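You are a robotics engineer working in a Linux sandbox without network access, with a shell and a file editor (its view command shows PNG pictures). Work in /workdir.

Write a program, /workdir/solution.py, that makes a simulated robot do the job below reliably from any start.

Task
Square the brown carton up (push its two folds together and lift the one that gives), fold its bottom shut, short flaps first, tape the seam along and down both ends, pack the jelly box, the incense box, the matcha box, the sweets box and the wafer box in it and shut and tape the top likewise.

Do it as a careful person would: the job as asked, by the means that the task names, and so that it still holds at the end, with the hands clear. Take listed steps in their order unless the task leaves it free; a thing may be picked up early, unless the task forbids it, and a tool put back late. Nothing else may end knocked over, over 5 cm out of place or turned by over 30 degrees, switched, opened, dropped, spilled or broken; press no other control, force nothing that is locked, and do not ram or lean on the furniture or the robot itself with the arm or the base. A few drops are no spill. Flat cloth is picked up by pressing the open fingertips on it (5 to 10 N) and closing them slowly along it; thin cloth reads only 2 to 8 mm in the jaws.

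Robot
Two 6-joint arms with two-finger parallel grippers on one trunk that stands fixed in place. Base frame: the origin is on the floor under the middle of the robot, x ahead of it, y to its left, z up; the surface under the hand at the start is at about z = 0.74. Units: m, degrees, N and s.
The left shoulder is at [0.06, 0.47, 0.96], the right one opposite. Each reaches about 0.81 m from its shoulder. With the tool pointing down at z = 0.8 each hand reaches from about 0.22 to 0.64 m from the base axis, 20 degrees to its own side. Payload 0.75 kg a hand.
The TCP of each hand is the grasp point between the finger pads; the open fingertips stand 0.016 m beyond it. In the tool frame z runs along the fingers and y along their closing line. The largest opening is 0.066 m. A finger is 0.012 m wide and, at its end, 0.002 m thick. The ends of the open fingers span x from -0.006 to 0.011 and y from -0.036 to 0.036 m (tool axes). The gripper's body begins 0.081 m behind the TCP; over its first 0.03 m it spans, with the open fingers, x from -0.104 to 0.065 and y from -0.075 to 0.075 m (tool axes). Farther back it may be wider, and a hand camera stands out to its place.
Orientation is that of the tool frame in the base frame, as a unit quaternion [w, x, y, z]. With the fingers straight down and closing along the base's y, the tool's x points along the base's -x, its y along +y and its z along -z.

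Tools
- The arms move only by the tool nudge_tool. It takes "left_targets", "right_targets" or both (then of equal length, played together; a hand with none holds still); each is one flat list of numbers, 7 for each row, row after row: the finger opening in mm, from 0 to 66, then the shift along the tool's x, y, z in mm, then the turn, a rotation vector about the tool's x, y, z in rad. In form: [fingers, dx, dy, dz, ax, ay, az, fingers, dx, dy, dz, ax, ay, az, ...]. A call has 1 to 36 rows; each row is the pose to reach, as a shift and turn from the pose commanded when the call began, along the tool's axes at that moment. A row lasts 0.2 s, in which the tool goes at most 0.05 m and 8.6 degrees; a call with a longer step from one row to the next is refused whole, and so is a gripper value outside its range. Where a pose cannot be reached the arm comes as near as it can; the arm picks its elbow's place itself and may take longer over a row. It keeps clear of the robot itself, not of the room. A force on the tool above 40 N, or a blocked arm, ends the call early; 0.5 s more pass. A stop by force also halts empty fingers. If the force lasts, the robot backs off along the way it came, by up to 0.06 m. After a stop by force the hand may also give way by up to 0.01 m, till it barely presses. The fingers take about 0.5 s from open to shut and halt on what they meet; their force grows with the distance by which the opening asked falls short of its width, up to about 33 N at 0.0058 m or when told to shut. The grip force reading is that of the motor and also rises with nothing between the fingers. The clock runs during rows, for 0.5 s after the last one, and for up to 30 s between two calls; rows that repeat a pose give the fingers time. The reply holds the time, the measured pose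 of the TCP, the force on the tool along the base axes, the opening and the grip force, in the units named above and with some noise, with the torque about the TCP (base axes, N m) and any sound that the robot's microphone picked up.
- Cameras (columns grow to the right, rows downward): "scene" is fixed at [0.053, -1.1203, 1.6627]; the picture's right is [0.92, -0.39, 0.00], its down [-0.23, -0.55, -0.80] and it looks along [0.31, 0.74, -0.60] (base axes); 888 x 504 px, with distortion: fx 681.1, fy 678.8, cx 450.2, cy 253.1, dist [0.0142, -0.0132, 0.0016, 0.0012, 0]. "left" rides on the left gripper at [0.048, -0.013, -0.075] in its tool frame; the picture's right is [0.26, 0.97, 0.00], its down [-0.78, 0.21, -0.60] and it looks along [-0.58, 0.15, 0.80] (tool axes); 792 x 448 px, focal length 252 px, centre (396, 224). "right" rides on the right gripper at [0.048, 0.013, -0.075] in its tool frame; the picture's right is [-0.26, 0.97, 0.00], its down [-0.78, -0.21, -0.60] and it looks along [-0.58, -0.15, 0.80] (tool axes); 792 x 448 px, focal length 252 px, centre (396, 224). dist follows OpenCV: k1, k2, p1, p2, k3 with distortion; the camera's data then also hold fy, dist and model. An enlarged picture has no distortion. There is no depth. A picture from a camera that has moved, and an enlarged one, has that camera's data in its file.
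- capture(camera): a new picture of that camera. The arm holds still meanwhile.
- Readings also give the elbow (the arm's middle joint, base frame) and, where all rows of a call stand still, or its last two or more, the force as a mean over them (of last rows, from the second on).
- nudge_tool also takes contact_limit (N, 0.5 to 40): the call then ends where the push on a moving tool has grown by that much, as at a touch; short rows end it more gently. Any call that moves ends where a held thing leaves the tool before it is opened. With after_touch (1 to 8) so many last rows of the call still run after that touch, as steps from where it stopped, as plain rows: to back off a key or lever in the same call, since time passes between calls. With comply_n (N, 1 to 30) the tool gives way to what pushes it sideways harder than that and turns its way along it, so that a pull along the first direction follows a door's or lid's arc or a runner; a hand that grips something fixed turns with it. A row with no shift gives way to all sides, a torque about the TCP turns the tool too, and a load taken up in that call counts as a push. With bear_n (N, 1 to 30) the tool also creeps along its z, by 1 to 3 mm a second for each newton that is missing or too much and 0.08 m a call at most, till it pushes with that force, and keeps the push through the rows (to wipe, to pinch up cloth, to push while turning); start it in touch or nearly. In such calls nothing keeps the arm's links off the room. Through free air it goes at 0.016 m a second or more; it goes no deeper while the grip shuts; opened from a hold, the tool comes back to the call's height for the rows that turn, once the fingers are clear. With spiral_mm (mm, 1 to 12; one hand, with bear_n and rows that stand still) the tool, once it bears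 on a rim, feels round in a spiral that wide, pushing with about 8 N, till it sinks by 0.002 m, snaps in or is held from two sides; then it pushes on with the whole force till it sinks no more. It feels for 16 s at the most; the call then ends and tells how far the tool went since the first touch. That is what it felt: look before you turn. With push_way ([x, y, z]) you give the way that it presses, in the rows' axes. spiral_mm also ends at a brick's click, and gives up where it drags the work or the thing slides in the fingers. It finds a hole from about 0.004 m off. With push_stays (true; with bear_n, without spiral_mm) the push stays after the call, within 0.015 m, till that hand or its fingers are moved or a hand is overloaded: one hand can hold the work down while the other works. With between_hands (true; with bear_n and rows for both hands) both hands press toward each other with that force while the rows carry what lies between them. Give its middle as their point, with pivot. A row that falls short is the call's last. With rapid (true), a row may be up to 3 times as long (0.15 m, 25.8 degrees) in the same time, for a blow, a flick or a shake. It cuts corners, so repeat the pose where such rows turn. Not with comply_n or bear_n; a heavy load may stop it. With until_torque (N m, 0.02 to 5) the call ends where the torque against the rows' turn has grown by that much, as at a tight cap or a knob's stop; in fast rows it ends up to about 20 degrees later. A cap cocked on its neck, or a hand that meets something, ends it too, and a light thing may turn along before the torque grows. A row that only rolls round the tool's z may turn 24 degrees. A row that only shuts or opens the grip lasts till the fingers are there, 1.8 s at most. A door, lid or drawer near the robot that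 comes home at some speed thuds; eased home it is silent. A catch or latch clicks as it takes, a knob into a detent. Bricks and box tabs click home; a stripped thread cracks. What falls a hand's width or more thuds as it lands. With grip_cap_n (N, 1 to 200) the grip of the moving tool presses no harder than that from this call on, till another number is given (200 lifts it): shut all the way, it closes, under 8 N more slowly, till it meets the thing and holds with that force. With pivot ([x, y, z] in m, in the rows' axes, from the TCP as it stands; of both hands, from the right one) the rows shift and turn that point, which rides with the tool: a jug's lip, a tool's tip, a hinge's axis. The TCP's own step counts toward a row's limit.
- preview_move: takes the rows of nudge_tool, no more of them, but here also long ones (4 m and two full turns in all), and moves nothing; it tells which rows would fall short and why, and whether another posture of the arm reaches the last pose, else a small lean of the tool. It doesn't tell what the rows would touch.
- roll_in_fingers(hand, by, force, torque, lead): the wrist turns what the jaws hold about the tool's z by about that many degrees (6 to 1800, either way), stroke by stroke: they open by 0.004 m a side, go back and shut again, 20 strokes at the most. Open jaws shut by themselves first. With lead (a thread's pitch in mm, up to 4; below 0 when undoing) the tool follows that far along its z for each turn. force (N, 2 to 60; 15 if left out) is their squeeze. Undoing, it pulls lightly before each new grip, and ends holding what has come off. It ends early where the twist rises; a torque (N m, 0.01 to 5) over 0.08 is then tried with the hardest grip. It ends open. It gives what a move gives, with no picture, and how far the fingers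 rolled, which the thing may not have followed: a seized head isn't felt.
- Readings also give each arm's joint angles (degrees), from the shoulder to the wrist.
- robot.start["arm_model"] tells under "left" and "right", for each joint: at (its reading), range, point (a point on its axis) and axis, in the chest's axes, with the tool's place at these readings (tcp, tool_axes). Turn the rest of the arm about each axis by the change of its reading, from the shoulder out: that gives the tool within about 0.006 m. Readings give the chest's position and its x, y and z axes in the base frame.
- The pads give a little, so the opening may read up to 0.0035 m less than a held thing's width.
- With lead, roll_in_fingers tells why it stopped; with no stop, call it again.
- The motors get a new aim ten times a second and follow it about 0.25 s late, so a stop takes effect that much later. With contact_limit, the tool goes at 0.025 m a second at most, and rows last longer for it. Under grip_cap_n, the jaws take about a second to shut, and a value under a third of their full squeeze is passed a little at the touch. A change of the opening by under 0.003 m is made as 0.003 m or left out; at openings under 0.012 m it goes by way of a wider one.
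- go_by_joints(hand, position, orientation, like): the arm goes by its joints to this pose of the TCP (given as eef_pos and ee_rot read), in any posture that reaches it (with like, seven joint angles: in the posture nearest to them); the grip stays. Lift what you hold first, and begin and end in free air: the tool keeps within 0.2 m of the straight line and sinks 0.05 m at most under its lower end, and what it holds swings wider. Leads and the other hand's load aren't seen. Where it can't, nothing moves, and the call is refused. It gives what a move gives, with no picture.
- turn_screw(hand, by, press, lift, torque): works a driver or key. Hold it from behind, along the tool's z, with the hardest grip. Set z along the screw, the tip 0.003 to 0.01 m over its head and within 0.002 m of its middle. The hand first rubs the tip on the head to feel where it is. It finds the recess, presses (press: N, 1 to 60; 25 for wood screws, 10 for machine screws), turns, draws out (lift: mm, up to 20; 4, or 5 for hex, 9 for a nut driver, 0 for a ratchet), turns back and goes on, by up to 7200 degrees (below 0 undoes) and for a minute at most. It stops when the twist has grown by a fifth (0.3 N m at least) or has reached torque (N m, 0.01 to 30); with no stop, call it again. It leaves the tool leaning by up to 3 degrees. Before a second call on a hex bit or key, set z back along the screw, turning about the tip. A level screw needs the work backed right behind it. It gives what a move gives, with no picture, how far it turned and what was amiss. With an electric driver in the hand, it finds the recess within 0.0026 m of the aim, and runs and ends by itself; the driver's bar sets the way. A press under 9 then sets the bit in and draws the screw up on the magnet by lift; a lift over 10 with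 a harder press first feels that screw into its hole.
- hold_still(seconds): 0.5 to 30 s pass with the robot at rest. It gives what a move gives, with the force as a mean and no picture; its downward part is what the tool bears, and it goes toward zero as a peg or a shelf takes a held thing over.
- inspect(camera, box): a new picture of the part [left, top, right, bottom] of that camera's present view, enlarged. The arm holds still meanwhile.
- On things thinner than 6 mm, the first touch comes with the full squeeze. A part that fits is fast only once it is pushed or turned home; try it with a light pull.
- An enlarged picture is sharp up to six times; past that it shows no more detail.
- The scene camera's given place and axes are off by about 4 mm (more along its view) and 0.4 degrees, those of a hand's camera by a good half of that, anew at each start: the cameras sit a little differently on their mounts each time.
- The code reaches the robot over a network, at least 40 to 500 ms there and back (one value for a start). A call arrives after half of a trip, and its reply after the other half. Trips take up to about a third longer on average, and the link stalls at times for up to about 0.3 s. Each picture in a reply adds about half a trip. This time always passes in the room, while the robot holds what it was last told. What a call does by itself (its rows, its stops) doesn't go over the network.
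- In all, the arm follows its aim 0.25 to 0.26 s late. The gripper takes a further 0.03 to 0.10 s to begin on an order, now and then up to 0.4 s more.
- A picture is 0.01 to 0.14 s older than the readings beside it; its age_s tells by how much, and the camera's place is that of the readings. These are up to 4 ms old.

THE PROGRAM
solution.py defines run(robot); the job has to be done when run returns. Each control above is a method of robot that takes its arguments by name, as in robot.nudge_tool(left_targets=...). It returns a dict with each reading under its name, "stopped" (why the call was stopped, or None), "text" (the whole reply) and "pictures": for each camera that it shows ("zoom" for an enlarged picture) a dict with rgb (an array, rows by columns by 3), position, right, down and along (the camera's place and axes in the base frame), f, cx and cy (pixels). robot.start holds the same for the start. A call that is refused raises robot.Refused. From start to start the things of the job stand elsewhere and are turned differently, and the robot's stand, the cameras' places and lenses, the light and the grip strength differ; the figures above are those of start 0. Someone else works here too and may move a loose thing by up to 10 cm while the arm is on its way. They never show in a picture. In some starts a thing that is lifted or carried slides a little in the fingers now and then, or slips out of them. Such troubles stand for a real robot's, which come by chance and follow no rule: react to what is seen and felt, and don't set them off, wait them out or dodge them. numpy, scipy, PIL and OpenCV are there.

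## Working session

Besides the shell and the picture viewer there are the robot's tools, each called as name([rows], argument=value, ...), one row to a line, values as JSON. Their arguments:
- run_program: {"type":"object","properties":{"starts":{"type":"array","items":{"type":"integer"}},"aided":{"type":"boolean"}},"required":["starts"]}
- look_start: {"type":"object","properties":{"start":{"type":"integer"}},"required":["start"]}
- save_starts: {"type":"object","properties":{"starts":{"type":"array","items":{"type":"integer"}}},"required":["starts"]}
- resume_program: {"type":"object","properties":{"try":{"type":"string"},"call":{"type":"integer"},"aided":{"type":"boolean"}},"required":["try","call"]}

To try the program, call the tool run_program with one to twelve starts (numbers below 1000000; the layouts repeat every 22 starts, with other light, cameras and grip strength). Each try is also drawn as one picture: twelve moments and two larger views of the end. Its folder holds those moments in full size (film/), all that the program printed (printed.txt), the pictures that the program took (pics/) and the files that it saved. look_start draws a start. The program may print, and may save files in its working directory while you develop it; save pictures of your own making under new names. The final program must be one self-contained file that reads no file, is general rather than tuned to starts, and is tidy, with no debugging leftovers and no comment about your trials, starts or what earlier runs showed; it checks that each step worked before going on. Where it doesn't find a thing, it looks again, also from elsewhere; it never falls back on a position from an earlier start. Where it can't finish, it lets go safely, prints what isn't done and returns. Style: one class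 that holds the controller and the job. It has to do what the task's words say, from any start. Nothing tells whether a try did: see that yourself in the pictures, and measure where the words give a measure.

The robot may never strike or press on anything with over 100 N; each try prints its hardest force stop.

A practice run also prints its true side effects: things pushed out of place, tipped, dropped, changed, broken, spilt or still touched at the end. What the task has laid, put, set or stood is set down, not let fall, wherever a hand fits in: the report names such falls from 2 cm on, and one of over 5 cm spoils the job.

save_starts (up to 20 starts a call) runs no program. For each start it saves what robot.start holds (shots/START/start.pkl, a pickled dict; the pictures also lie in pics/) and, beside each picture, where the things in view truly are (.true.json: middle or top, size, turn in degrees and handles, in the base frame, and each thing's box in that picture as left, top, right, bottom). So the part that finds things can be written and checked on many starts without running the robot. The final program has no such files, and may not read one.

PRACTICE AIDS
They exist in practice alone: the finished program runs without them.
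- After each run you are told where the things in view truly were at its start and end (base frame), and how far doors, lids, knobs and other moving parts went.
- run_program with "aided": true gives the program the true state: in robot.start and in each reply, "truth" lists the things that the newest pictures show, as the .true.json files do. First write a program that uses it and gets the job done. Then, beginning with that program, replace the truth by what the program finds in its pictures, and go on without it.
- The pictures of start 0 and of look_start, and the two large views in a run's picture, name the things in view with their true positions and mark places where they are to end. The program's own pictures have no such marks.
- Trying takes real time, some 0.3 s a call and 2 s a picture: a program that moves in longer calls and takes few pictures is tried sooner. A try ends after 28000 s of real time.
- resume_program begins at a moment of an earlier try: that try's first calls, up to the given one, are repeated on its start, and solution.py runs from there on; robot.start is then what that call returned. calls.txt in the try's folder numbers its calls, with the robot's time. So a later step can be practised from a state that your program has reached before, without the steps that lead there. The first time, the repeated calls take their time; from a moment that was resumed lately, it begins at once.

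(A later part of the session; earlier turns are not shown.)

```bash
cd /workdir && cat src/e_boxes.py
```

```text
    # ------------------------------------------------------------ the boxes on the table

    def note_box(self, name, size, values, base=TABLE):
        self.boxes[name] = SimpleNamespace(size=size, values=values, base=base,
                                           frame=level(*values, base + size[2] / 2))
        self.things[name] = [part(self.boxes[name].frame, size)]

    def spot_box(self, name, views, guess, reach, base=TABLE, sizes=None):
        """Note where the views show a box, flat or on its side, and tell whether they do."""
        length, width, height = BOXES[name]
        others, options = self.obstacles(name, 'room'), []
        for size in sizes or ((length, width, height), (length, height, width)):
            model = functools.partial(lying_box, name, size, base=base)
            found = locate(model, guess, reach, views, others)
            apart = distance(outline_points(model(found.values), 3), others) > -0.008
            foreseen = reach[0] < 0.05 and size == self.boxes[name].size
            if (apart and found.tried > (18 if foreseen or base > TABLE else 25)
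                    and found.score > (0.14 if foreseen or base > TABLE else 0.3)
                    and found.share > (0.3 if foreseen else 0.55)
                    and found.score + found.share > (0.6 if base > TABLE else 0.72)):
                options.append((found.share - 0.15 * (size[2] > size[1]), size, found.values))
                if found.share > 0.8:
                    break
        if options:
            self.note_box(name, *max(options, key=lambda option: option[0])[1:], base)
        return bool(options)

    def box_views(self, missing):
        """Pictures of where the missing boxes last were and next to that, then of all the table."""
        for aside in (0, 0, -0.07, 0.07):
            places = [self.boxes[name].frame[:3, 3] for name in missing if name in self.boxes]
            if places:
                target = np.mean(places, axis=0) + aside * Y
                hand = 'left' if target[1] > -0.1 else 'right'
                self.go_home(OTHER[hand])
                yield self.look(hand, target, bearing(target - SHOULDER[hand]), 72, 0.38, 0.8, 0)
        yield from self.overviews(*(vec(x, y, TABLE) for x, y in (
            (0.45, 0.08), (0.55, -0.1), (0.33, 0.1), (0.55, 0.2))))

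    def find_boxes(self):
        """Search the table afresh for all boxes that are not in the carton."""
        missing = [name for name in BOXES if not self.is_inside(name)]
        self.go_home(*HANDS)
        for name in missing:
            self.things.pop(name, None)
        for view in self.box_views(missing):
            for name in tuple(missing):
                if self.spot_box(name, [view], vec(0.48, 0, 0), (0.28, 0.42, 90)):
                    missing.remove(name)
            if not missing:
                return
        raise RuntimeError(f'the {missing[0]} box was not found')

    def review_boxes(self, hand, name):
        """Look at a box and its neighbours from close by, and tell whether it is still there.

        If it does not show, it is searched for, and what that search finds is then believed.
        """
        view, place = self.picture(hand), self.boxes[name].values
        for other, box in list(self.boxes.items()):
            if (other != name and other in self.things and box.base == TABLE
                    and norm((box.values - place)[:2]) < 0.13):
                self.spot_box(other, [view], box.values, (0.012, 0.012, 0), sizes=[box.size])
        if (self.spot_box(name, [view], place, (0.036, 0.036, 30))
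                or name in self.searched and norm((self.searched[name] - place)[:2]) < 0.007):
            return True
        self.find_boxes()
        self.searched[name] = self.boxes[name].values
        return False

    @staticmethod
    def box_grips():
        """Tool poses that take a box by its long sides, in its frame, the plainest first."""
        leans = sorted(itertools.product((0, 12, -12, 24, -24, 35, 45), (0, 5, -5)),
                       key=lambda lean: abs(lean[0]) + 6 * abs(lean[1]))
        return [tips_at(0.002 * Z, about_z(turn) @ spin(roll * X) @ leaning(X, tilt), 0.012)
                for tilt, roll in leans for turn in (0, 180)]

    @staticmethod
    def box_way(tool):
        """The way to a tool pose at a box, from where the camera sees it well."""
        return [shifted(tool, 0.09 * unit(0.5 * Z - tool[:3, 2])), tool]

    def jaws_for(self, name):
        return min(self.boxes[name].size[1] + (0.012 if self.cramped else 0.016), WIDE)

    def can_hold(self, hand, name, values, grip):
        """Whether the hand can come to a box that lies at x, y, yaw and lift it.

        Where it is cramped, the fingers' sloping backs may nudge a neighbour.
        """
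        tool = level(*values, self.boxes[name].frame[2, 3]) @ grip
        return self.is_open(hand, self.box_way(tool) + [shifted(tool, 0.07 * Z)],
                            self.jaws_for(name) - 0.012 * self.cramped, (name,))

    def room_at(self, name, values):
        """How far a box would lie from the other things at x, y, yaw."""
        shape = lying_box(name, self.boxes[name].size, values)
        return distance(outline_points(shape, 5), self.obstacles(name))

    def is_vacant(self, name, values):
        return self.room_at(name, values) > 0.01

    def plan_shift(self, name, hands, places):
        """A hand, a grip and one of the places, so that the box can be carried there."""
        for hand in hands:
            held = list(itertools.islice((grip for grip in self.box_grips() if self.can_hold(
                hand, name, self.boxes[name].values, grip)), 8))
            for grip, place, turn in itertools.product(held, places, (0, 180)):
                if self.can_hold(hand, name, place + (0, 0, turn), grip):
                    return functools.partial(self.shift_box, name, hand, grip, place + (0, 0, turn))
        return None

    def plan_direct(self, name):
        return self.is_vacant(name, SLOTS[name]) and self.plan_shift(name, ['left'], [SLOTS[name]])

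    def plan_relay(self, name):
        """Carry a box to a free place at which the left hand takes it from straight above."""
        place = self.boxes[name].values
        if place[1] < 0.12 and (not self.is_vacant(name, SLOTS[name]) or self.plan_direct(name)):
            return None
        stops = [vec(x, y, yaw) for x, y in ((0.35, 0.02), (0.39, 0.03), (0.32, -0.01), (0.33, 0.06),
                                             (0.42, 0.06), (0.38, 0.09), (0.46, 0.09))
                 for yaw in (-50, 55, 0, 90, 25, -25)]
        return self.plan_shift(name, HANDS, [
            stop for stop in stops if self.is_vacant(name, stop)
            and any(self.can_hold('left', name, stop, grip) for grip in self.box_grips()[:2])])

    def rake_ways(self, hand, name, tilt, pull):
        """An opening, and ways on which the upper finger presses on a box and draws it along."""
        box = self.boxes[name]
        out = unit((box.frame[:3, 3] - SHOULDER[hand]) * (1, 1, 0))
        opening = min((box.size[2] - 0.011) / sin(tilt), 0.05)
        shares = np.abs(out @ box.frame[:3, :2]) + 1e-6
        edge = (np.divide(box.size[:2], 2) / shares).min() + 0.006 * shares.min() / shares.max()
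        tip = (box.frame[:3, 3] + Z * (box.size[2] / 2 - 0.005)
               + out * min(opening * cos(tilt) - 0.004 - edge, 0.006))
        middle = tip - (out * cos(tilt) + Z * sin(tilt)) * opening / 2
        rotations = [axes(out * sin(tilt) - Z * cos(tilt), side * cross(Z, out)) for side in (1, -1)]
        tools = [tips_at(middle - 0.003 * turn[:, 0], turn, 0.016) for turn in rotations]
        return opening, [[shifted(tool, by) for by in (0.065 * Z - 0.05 * out, 0.02 * Z - 0.008 * out,
                                                       0 * Z, pull, pull + 0.065 * Z - 0.02 * out)]
                         for tool in tools]

    def can_take(self, name, values):
        return any(self.can_hold(hand, name, values, grip) for hand in HANDS for grip in self.box_grips())

    def plan_rake(self, name):
        """Draw a box that cannot be gripped where it lies to a better place."""
        def remoteness(values):
            return min(norm((values + 0.07 * end * heading(values[2]) - SHOULDER[hand])[:2])
                       + 0.008 * SIDE[hand] for hand in HANDS for end in (1, -1))

        def is_clear(pull):
            return (place[0] + pull[0] > 0.33 and place[1] + pull[1] < max(place[1], 0.2)
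                    and self.room_at(name, place + pull) > 0.012
                    and all(self.room_at(name, place + pull * done) > least for done in np.arange(1, 8) / 8))

        place = self.boxes[name].values
        if self.can_take(name, place):
            return None
        least, options = min(self.room_at(name, place) - 0.002, 0.008), []
        for hand, length, aside in itertools.product(HANDS, (0.04, 0.07, 0.1, 0.13, 0.16),
                                                     range(-96, 97, 12)):
            pull = length * heading(bearing(SHOULDER[hand] - place) + aside)
            if norm((SHOULDER[hand] - place)[:2]) < 0.75 and is_clear(pull):
                options.append((max(remoteness(place + pull), 0.5) + length * (0.8 - 0.5 * cos(aside)),
                                hand, pull))
        options.sort(key=lambda option: option[0])
        for _, hand, pull in itertools.chain(
                (option for option in options[:40] if self.can_take(name, place + 0.85 * option[2])),
                (option for option in options if remoteness(place + option[2]) < remoteness(place) - 0.02)):
            for tilt in (30, 38, 45, 52):
                opening, ways = self.rake_ways(hand, name, tilt, pull)
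                for way in ways:
                    if self.is_open(hand, way, opening, [name]):
                        return functools.partial(self.rake_box, name, hand, way, opening)
        return None

    def is_unmoved(self, hand, name):
        """Look at a box, and tell whether it lies where it was thought to."""
        before = self.boxes[name].frame
        self.look(hand, before[:3, 3], bearing(before[:3, 3] - SHOULDER[hand]), 50, 0.25, 0.6)
        return self.review_boxes(hand, name) and steps(before, self.boxes[name].frame, 0.007, 6) == 1

    def rake_box(self, name, hand, way, opening):
        self.go_home(OTHER[hand])
        if self.is_unmoved(hand, name):
            self.enter({hand: way}, opening)
            self.move(hand, way[1])
            self.move(hand, *way[2:4], speed=0.04)
            self.note_box(name, self.boxes[name].size,
                          self.boxes[name].values + 0.9 * (way[3] - way[2])[:3, 3])
            self.move(hand, way[4])
            self.is_unmoved(hand, name)

    def take_box(self, hand, name, grip):
        """Grip a box unless it has moved. A steep hand looks at it on the way down."""
        self.go_home(OTHER[hand])
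        steep, planned = grip[2, 2] < -cos(30), self.boxes[name].frame
        if not steep and not self.is_unmoved(hand, name):
            return False
        way = self.box_way(self.boxes[name].frame @ grip)
        self.enter({hand: way + [shifted(way[-1], 0.07 * Z)]}, self.jaws_for(name))
        for station in (1, 3):
            if steep and not (self.review_boxes(hand, name)
                              and steps(planned, self.boxes[name].frame, 0.012, 9) == 1):
                return False
            self.move(hand, between(*self.box_way(self.boxes[name].frame @ grip), 4)[station],
                      speed=0.08, hold=1)
        self.hold_box(hand, name)
        return True

    def hold_box(self, hand, name):
        self.grip(hand, 0, grip_cap_n=8)
        self.check_hold(hand, name)
        del self.things[name]
        self.arms[hand].load = [part(inverse(self.aim(hand)) @ self.boxes[name].frame, self.boxes[name].size)]
        self.arms[hand].origin = self.aim(hand)

    def check_hold(self, hand, name):
        if not -0.008 < self.read_opening(hand) - self.boxes[name].size[1] < 0.008:
            raise RuntimeError(f'the {name} box is not in the fingers')

    def leave_box(self, hand, name, place):
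        self.arms[hand].load = []
        self.note_box(name, self.boxes[name].size, place)
        self.grip(hand, self.jaws_for(name), grip_cap_n=200)
        self.move(hand, self.box_way(self.aim(hand))[0])
        if self.aim(hand)[2, 2] < -cos(30):
            self.review_boxes(hand, name)
        else:
            self.is_unmoved(hand, name)

    def shift_box(self, name, hand, grip, place):
        if self.take_box(hand, name, grip):
            tool = level(*place, self.boxes[name].frame[2, 3]) @ grip
            self.shift(hand, 0.07 * Z, speed=0.1)
            self.enter({hand: [shifted(tool, 0.07 * Z), tool, self.box_way(tool)[0]]})
            self.check_hold(hand, name)
            self.move(hand, tool, speed=0.07, hold=1)
            self.leave_box(hand, name, place)

    def is_parked(self, name):
        miss = self.boxes[name].values - SLOTS[name]
        return abs(miss[0]) < 0.007 and abs(miss[1]) < 0.02 and abs(wrap(miss[2], 180)) < 8

    def plan_parking(self, names, failures):
        """The plainest step that helps one of these boxes along, and has not failed too often."""
        neighbours = [other for other in self.boxes if other in self.things and other not in names
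                      and not self.is_inside(other)
                      and any(norm((self.boxes[other].values - self.boxes[name].values)[:2]) < 0.12
                              for name in names)]
        choices = [*itertools.product((self.plan_direct, self.plan_relay, self.plan_rake), names),
                   *itertools.product([self.plan_relay], neighbours)]
        for planner, name in sorted(choices, key=lambda choice: failures[choice] // 3):
            step = planner(name)
            if step:
                failures[self.plan_direct, name] += 3 * (name in neighbours)
                failures[planner, name] += 1
                return step
        if self.cramped:
            raise RuntimeError(f'the {names[0]} box cannot be reached')
        self.cramped = True
        return self.plan_parking(names, failures)

    def park_boxes(self):
        """Set the boxes side by side, out of the carton's way and within easy reach."""
        failures = collections.Counter()
        for _ in range(30):
            names = sorted((name for name in BOXES if not (self.is_inside(name) or self.is_parked(name))),
                           key=lambda name: norm(self.boxes[name].frame[:3, 3] - SHOULDER['left']))
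            self.cramped = False
            if not names:
                return
            try:
                self.plan_parking(names, failures)()
            except RuntimeError as trouble:
                self.recover(trouble)
                self.find_boxes()
        raise RuntimeError('the boxes could not be set aside')
```

```bash
cd /workdir && cat src/i_pack.py && cat src/z_job.py
```

```text
    # ------------------------------------------------------------ turning over and packing

    @staticmethod
    def at_end(hand, tilt, press):
        """Open fingers against the hand's own end wall, around a point on the carton's axis."""
        out = SIDE[hand] * X
        rotation = leaning(-out, -tilt)
        return tips_at(out * (0.1145 - press) - 0.003 * rotation[:, 0], rotation, 0.016)

    def turning_way(self, hand, place, press=0.006):
        """A hand's way when the carton is lifted by its ends and rolled over about its length."""
        def at(height, turned, tilt, depth=press):
            return level(*place, height) @ pose((0, 0, 0), spin(turned * X)) @ self.at_end(hand, tilt, depth)
        first, last = at(0.832, 0, 79, -0.02), at(0.829, -180, 98, -0.02)
        return [shifted(first, 0.1 * Z), first, at(0.832, 0, 79), at(0.872, 0, 85),
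                *(at(0.955, turned, 90) for turned in np.linspace(0, -180, 7)),
                at(0.869, -180, 98), at(0.829, -180, 98), last, shifted(last, 0.14 * Z)]

    def squeeze(self):
        """By how much, together, the carton's ends keep the hands from where they aim."""
        return sum((self.tool(hand) - self.aim(hand))[:3, 3] @ self.carton[:3, 0] * SIDE[hand]
                   for hand in HANDS)

    def roll_carton(self):
        """Roll the carton from its open flaps onto its taped bottom, under an even squeeze."""
        places = [vec(x, y, -90) for y in (-0.13, -0.15, -0.17) for x in (0.37, 0.39)]
        self.bring_carton(next((place for place in places if all(
            self.is_open(hand, self.turning_way(hand, place), WIDE, ['carton']) for hand in HANDS)),
            places[-1]))
        place, press = self.standing[:3], 0.005
        ways = {hand: self.turning_way(hand, place) for hand in HANDS}
        self.enter(ways, WIDE)
        self.stretch(ways, 1, 2)
        for first, last in ((2, 3), (2, 3), (2, 3), (3, 4), (4, 5), (5, 7), (7, 9), (9, 11), (11, 13)):
            ways = {hand: self.turning_way(hand, place, press) for hand in HANDS}
            self.stretch(ways, first, last, speed=0.05, turn=35)
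            press += 0.4 * (0.013 - self.squeeze())
            if press > 0.02:
                raise RuntimeError('the carton is not between the hands')
        self.note_standing(UPRIGHT, vec(*place, 90, 0, 0, 0, 0))
        self.stretch(ways, 13, 14, speed=0.04)
        self.stretch(ways, 14)

    def turn_over(self):
        self.persist('turn the carton over', self.roll_carton, lambda: self.height == UPRIGHT)

    def splay_long_flaps(self):
        """Bend both long flaps outward at once, to make room for a hand between them."""
        ways = {}
        for hand, name in zip(HANDS, ('far', 'near')):
            rotation = leaning(-SIDE[hand] * X, -35)
            arc = [self.at_flap(name, angle, rotation, 0.055, -0.008, -SIDE[hand] * 0.01)
                   for angle in (18, 0, -25, -50, -75, -40, -10)]
            ways[hand] = [shifted(arc[0], 0.06 * Z), *arc,
                          shifted(arc[-1], 0.08 * Z + 0.06 * SIDE[hand] * self.carton[:3, 0])]
        self.enter(ways, 0)
        self.stretch(ways, 1, 6, speed=0.05)
        self.wait(3)
        self.expect(near=-30, far=-30)
        self.stretch(ways, 6, speed=0.08)

    def over_floor(self, along, above, turn=0):
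        """The left hand upright in the carton, its tips so far along it and above its floor."""
        return self.carton @ tips_at(vec(along, -0.008, above - SHORT_HINGE + 0.0015),
                                     about_z(turn) @ leaning(-Y, 0))

    def lift_for(self, name):
        """How high above the carton's floor a box is to lie."""
        *_, one, other, last = PACKING
        return max(self.boxes[one].size[2], self.boxes[other].size[2]) - 0.001 if name == last else 0

    def in_carton(self, name):
        """How far along and across the carton a box lies, and how far it is from lying across."""
        box = self.boxes[name]
        return (*apply(inverse(self.carton), box.frame[:3, 3])[:2],
                wrap(box.values[2] - self.standing[2] - 90, 180))

    def is_inside(self, name):
        return name in self.things and self.boxes[name].base > TABLE

    def is_packed(self, name):
        (along, _, askew), goal = self.in_carton(name), PACKING[name]
        return (self.is_inside(name) and abs(askew) < 15
                and abs(along - goal) < (0.008 if abs(goal) > 0.05 else 0.012))

    def can_push(self, name):
        (along, _, askew), goal = self.in_carton(name), PACKING[name]
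        return abs(goal) > 0.05 and along * np.sign(goal) > 0.01 and abs(askew) < 30

    def see_packed(self, name):
        """Look into the carton from above for this box, and on the table for any that is lost."""
        self.enter({'left': [self.over_floor(-0.002, 0.195, -15), self.over_floor(0, 0.02)]}, WIDE)
        views, box = [trace_lines(self.picture('left'))], self.boxes[name]
        found = search(functools.partial(standing_carton, UPRIGHT), self.standing, (0.1, 0.1, 12),
                       (0.008, 0.008, 4), views, self.obstacles('carton'), line_scores)[1]
        if not self.is_at(found[:3], 0.012):
            raise RuntimeError('the carton has moved')
        if self.is_inside(name) and not self.spot_box(name, views, box.values, (0.036, 0.06, 30),
                                                      box.base, [box.size]):
            del self.things[name]
        if name not in self.things:
            any(self.spot_box(name, views, self.standing[:3], (0.06, 0.1, 90), FLOOR + lift)
                for lift in (self.lift_for(name), 0.033, 0))
        if any(other not in self.things for other in BOXES):
            self.find_boxes()

    def lay_box(self, name):
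        """Lay the held box across the carton, as near to its place as the hand gets."""
        size, lift = self.boxes[name].size, self.lift_for(name)
        along, rest = np.clip(PACKING[name], -0.028, 0.028), lift + size[2] - 0.014
        over, down = self.over_floor(along, rest + 0.042), self.over_floor(along, rest + 0.004)
        self.move('left', over, speed=0.08)
        self.move('left', down, speed=0.04, hold=1)
        self.arms['left'].load = []
        self.note_box(name, size, vec(*down[:2, 3], self.standing[2] + 90), FLOOR + lift)
        self.grip('left', min(self.read_opening('left') + 0.009, WIDE), grip_cap_n=200)
        self.move('left', over, speed=0.06)
        self.grip('left', WIDE)
        self.move('left', *self.way_in(along)[::-1])

    def way_in(self, along):
        return [self.over_floor(-0.02, 0.212), self.over_floor(np.clip(along, -0.028, 0.005), 0.11)]

    def packing_grip(self, name):
        """A grip from straight above in which the left hand can take a box, or None."""
        box, hull = self.boxes[name], np.concatenate(hand_hulls('left', WIDE))
        grips = [shifted(grip, (box.size[2] / 2 - 0.014) * Z) for grip in self.box_grips()[:2]]
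        grips.sort(key=lambda grip: -distance(apply(box.frame @ grip, hull), self.things['carton']))
        for self.cramped, grip in itertools.product((False, True), grips):
            if self.can_hold('left', name, box.values, grip):
                return grip
        return None

    def pack_box(self, name, grip):
        if self.take_box('left', name, grip):
            way = self.way_in(PACKING[name])
            self.shift('left', 0.06 * Z, speed=0.1)
            self.enter({'left': way + [self.over_floor(0, 0.02)]})
            self.check_hold('left', name)
            self.move('left', way[1], speed=0.08)
            self.lay_box(name)

    def reseat_box(self, name):
        """Take up a box that lies amiss in the carton, if the hand gets at it, and lay it again."""
        box, (along, _, askew) = self.boxes[name], self.in_carton(name)
        others = [p for other in BOXES if other != name and self.is_inside(other)
                  and self.boxes[other].base > box.base - 0.01 for p in self.things[other]]
        if (abs(along) > 0.034 or abs(askew) > 30
                or distance(outline_points(self.things[name], 5), others) < 0.006):
            return
        rest, turn = box.base - FLOOR + box.size[2] - 0.014, np.clip(askew, -12, 12)
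        along = np.clip(along, -0.028, 0.028)
        over, down = (self.over_floor(along, rest + above, turn) for above in (0.042, 0.002))
        self.enter({'left': self.way_in(along) + [down]}, min(box.size[1] + 0.014, WIDE))
        self.move('left', self.way_in(along)[1], over, speed=0.08)
        self.move('left', down, speed=0.04, hold=1)
        self.hold_box('left', name)
        self.move('left', over, speed=0.06)
        self.lay_box(name)

    def steadying_way(self):
        """The right hand's way to the corner of a long flap, by which it holds the carton still."""
        ways = []
        for name, steep, side in itertools.product(('far', 'near'), (45, 60, 30), (1, -1)):
            out, angle = Y if name == 'far' else -Y, self.flap(name)
            up = Z * cos(angle) - out * sin(angle)
            rotation = axes(-X * cos(steep) - up * sin(steep), side * up)
            pinch = self.at_flap(name, angle, rotation, 0.05, BOARD / 2, 0.08)
            ways.append([pinch @ pose(-0.07 * Z), pinch])
        return self.best_way('right', ways, 0.04)

    def push_box(self, name):
        """Push a packed box along the floor to its place, at the last by opening the fingers."""
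        along, goal, size = self.in_carton(name)[0], PACKING[name], self.boxes[name].size
        side, rest = np.sign(goal - along), 0.022
        behind = np.clip(along - side * (size[1] / 2 + 0.018), -0.026, 0.026)
        face = goal - side * (size[1] / 2 + 0.006)
        reach = np.clip(face, -0.023, 0.023)
        steadying = self.steadying_way()
        self.enter({'right': steadying}, 0.04)
        self.move('right', steadying[1], speed=0.06)
        self.pinch_card('right')
        self.arms['left'].opening = 0
        self.move('left', self.way_in(behind)[1], self.over_floor(behind, rest + 0.045))
        self.move('left', self.over_floor(behind, rest), speed=0.06)
        self.move('left', self.over_floor(reach, rest), speed=0.04)
        for opening in np.linspace(0, min(2 * abs(face - reach), WIDE), 5)[1:]:
            self.grip('left', opening)
        self.move('left', self.over_floor(reach - side * 0.004, rest + 0.045), speed=0.06)
        self.move('left', *self.way_in(0)[::-1])
        self.grip('right', 0.03)
        self.move('right', steadying[0])
        self.note_box(name, size, self.boxes[name].values + (goal - along) * self.carton[:3, 0],
                      self.boxes[name].base)

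    def open_top(self):
        self.bring_carton(BENCH[UPRIGHT])
        self.persist('splay the long flaps', self.splay_long_flaps,
                     lambda: max(self.flap('near'), self.flap('far')) < -20)

    @contextlib.contextmanager
    def with_contents(self):
        """While the carton is looked at and moved, the boxes that are in it go along."""
        inside = {name: inverse(self.carton) @ self.boxes[name].frame
                  for name in BOXES if self.is_inside(name)}
        for name in inside:
            del self.things[name]
        try:
            yield
        finally:
            for name, frame in inside.items():
                frame, box = self.carton @ frame, self.boxes[name]
                self.note_box(name, box.size, vec(*frame[:2, 3], bearing(frame[:, 0])), box.base)

    def fetch_box(self, name, failures):
        """Take a step that makes a box easier to take, with the carton out of the way if need be."""
        step, self.cramped = None, False
        if sum(failures.values()) < 5:
            with contextlib.suppress(RuntimeError):
                step = self.plan_parking([name], failures)
        if step:
            step()
            return
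        failures.clear()
        with self.with_contents():
            self.bring_carton(SIDING, 0.03)
        self.park_boxes()
        with self.with_contents():
            self.open_top()

    def advance_box(self, name, failures):
        """Take the next step that brings a box toward its place in the carton."""
        if not self.is_inside(name):
            grip = self.packing_grip(name)
            if grip is None:
                self.fetch_box(name, failures)
            else:
                self.pack_box(name, grip)
        elif self.can_push(name):
            self.push_box(name)
        else:
            self.reseat_box(name)

    def pack(self):
        """Pack the boxes, four side by side and one on top, clear of the flaps' way."""
        self.open_top()
        lost = False
        for name in PACKING:
            retouches, failures = 0, collections.Counter()
            for _ in range(16):
                try:
                    if lost:
                        with self.with_contents():
                            self.see_standing()
                            self.open_top()
                    else:
                        self.advance_box(name, failures)
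                    self.see_packed(name)
                    lost, retouches = False, retouches + self.is_inside(name)
                except RuntimeError as trouble:
                    self.recover(trouble)
                    lost = True
                if not lost and (self.is_packed(name) or self.is_inside(name) and retouches > 3):
                    break
            else:
                raise TimeoutError(f'the {name} box could not be packed')
        self.things = {name: shape for name, shape in self.things.items() if name not in BOXES}

    # ------------------------------------------------------------ the job

    def stages(self):
        return [('finding the carton', self.survey),
                ('finding the boxes and the tape gun', self.find_things),
                ('setting the boxes aside', self.park_boxes),
                ('squaring the carton up', self.set_up_carton),
                ('folding the bottom shut', self.shut_end),
                ('taping the bottom', self.tape_end),
                ('turning the carton over', self.turn_over),
                ('packing the boxes', self.pack),
                ('folding the top shut', self.shut_end),
                ('taping the top', self.tape_end)]

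    def clear_away(self):
        """Put the gun back, and take the empty hands away from the table."""
        with contextlib.suppress(RuntimeError, TimeoutError):
            self.stow_gun()
        for hand in HANDS:
            with contextlib.suppress(RuntimeError):
                if self.arms[hand].load:
                    self.let_go(hand)
                self.go_home(hand)

    def work(self):
        """Go through the stages, each at most three times, and tell what is left undone."""
        stages, failures = self.stages(), 0
        while stages and failures < 3:
            try:
                stages[0][1]()
                stages, failures = stages[1:], 0
            except RuntimeError as trouble:
                self.recover(trouble)
                failures += 1
            except TimeoutError as trouble:
                self.recover(trouble)
                break
        self.clear_away()
        if stages:
            print('Not done:', ', '.join(title for title, _ in stages))
        else:
            print('The carton is packed and taped.')


def run(robot):
    Packer(robot).work()
```

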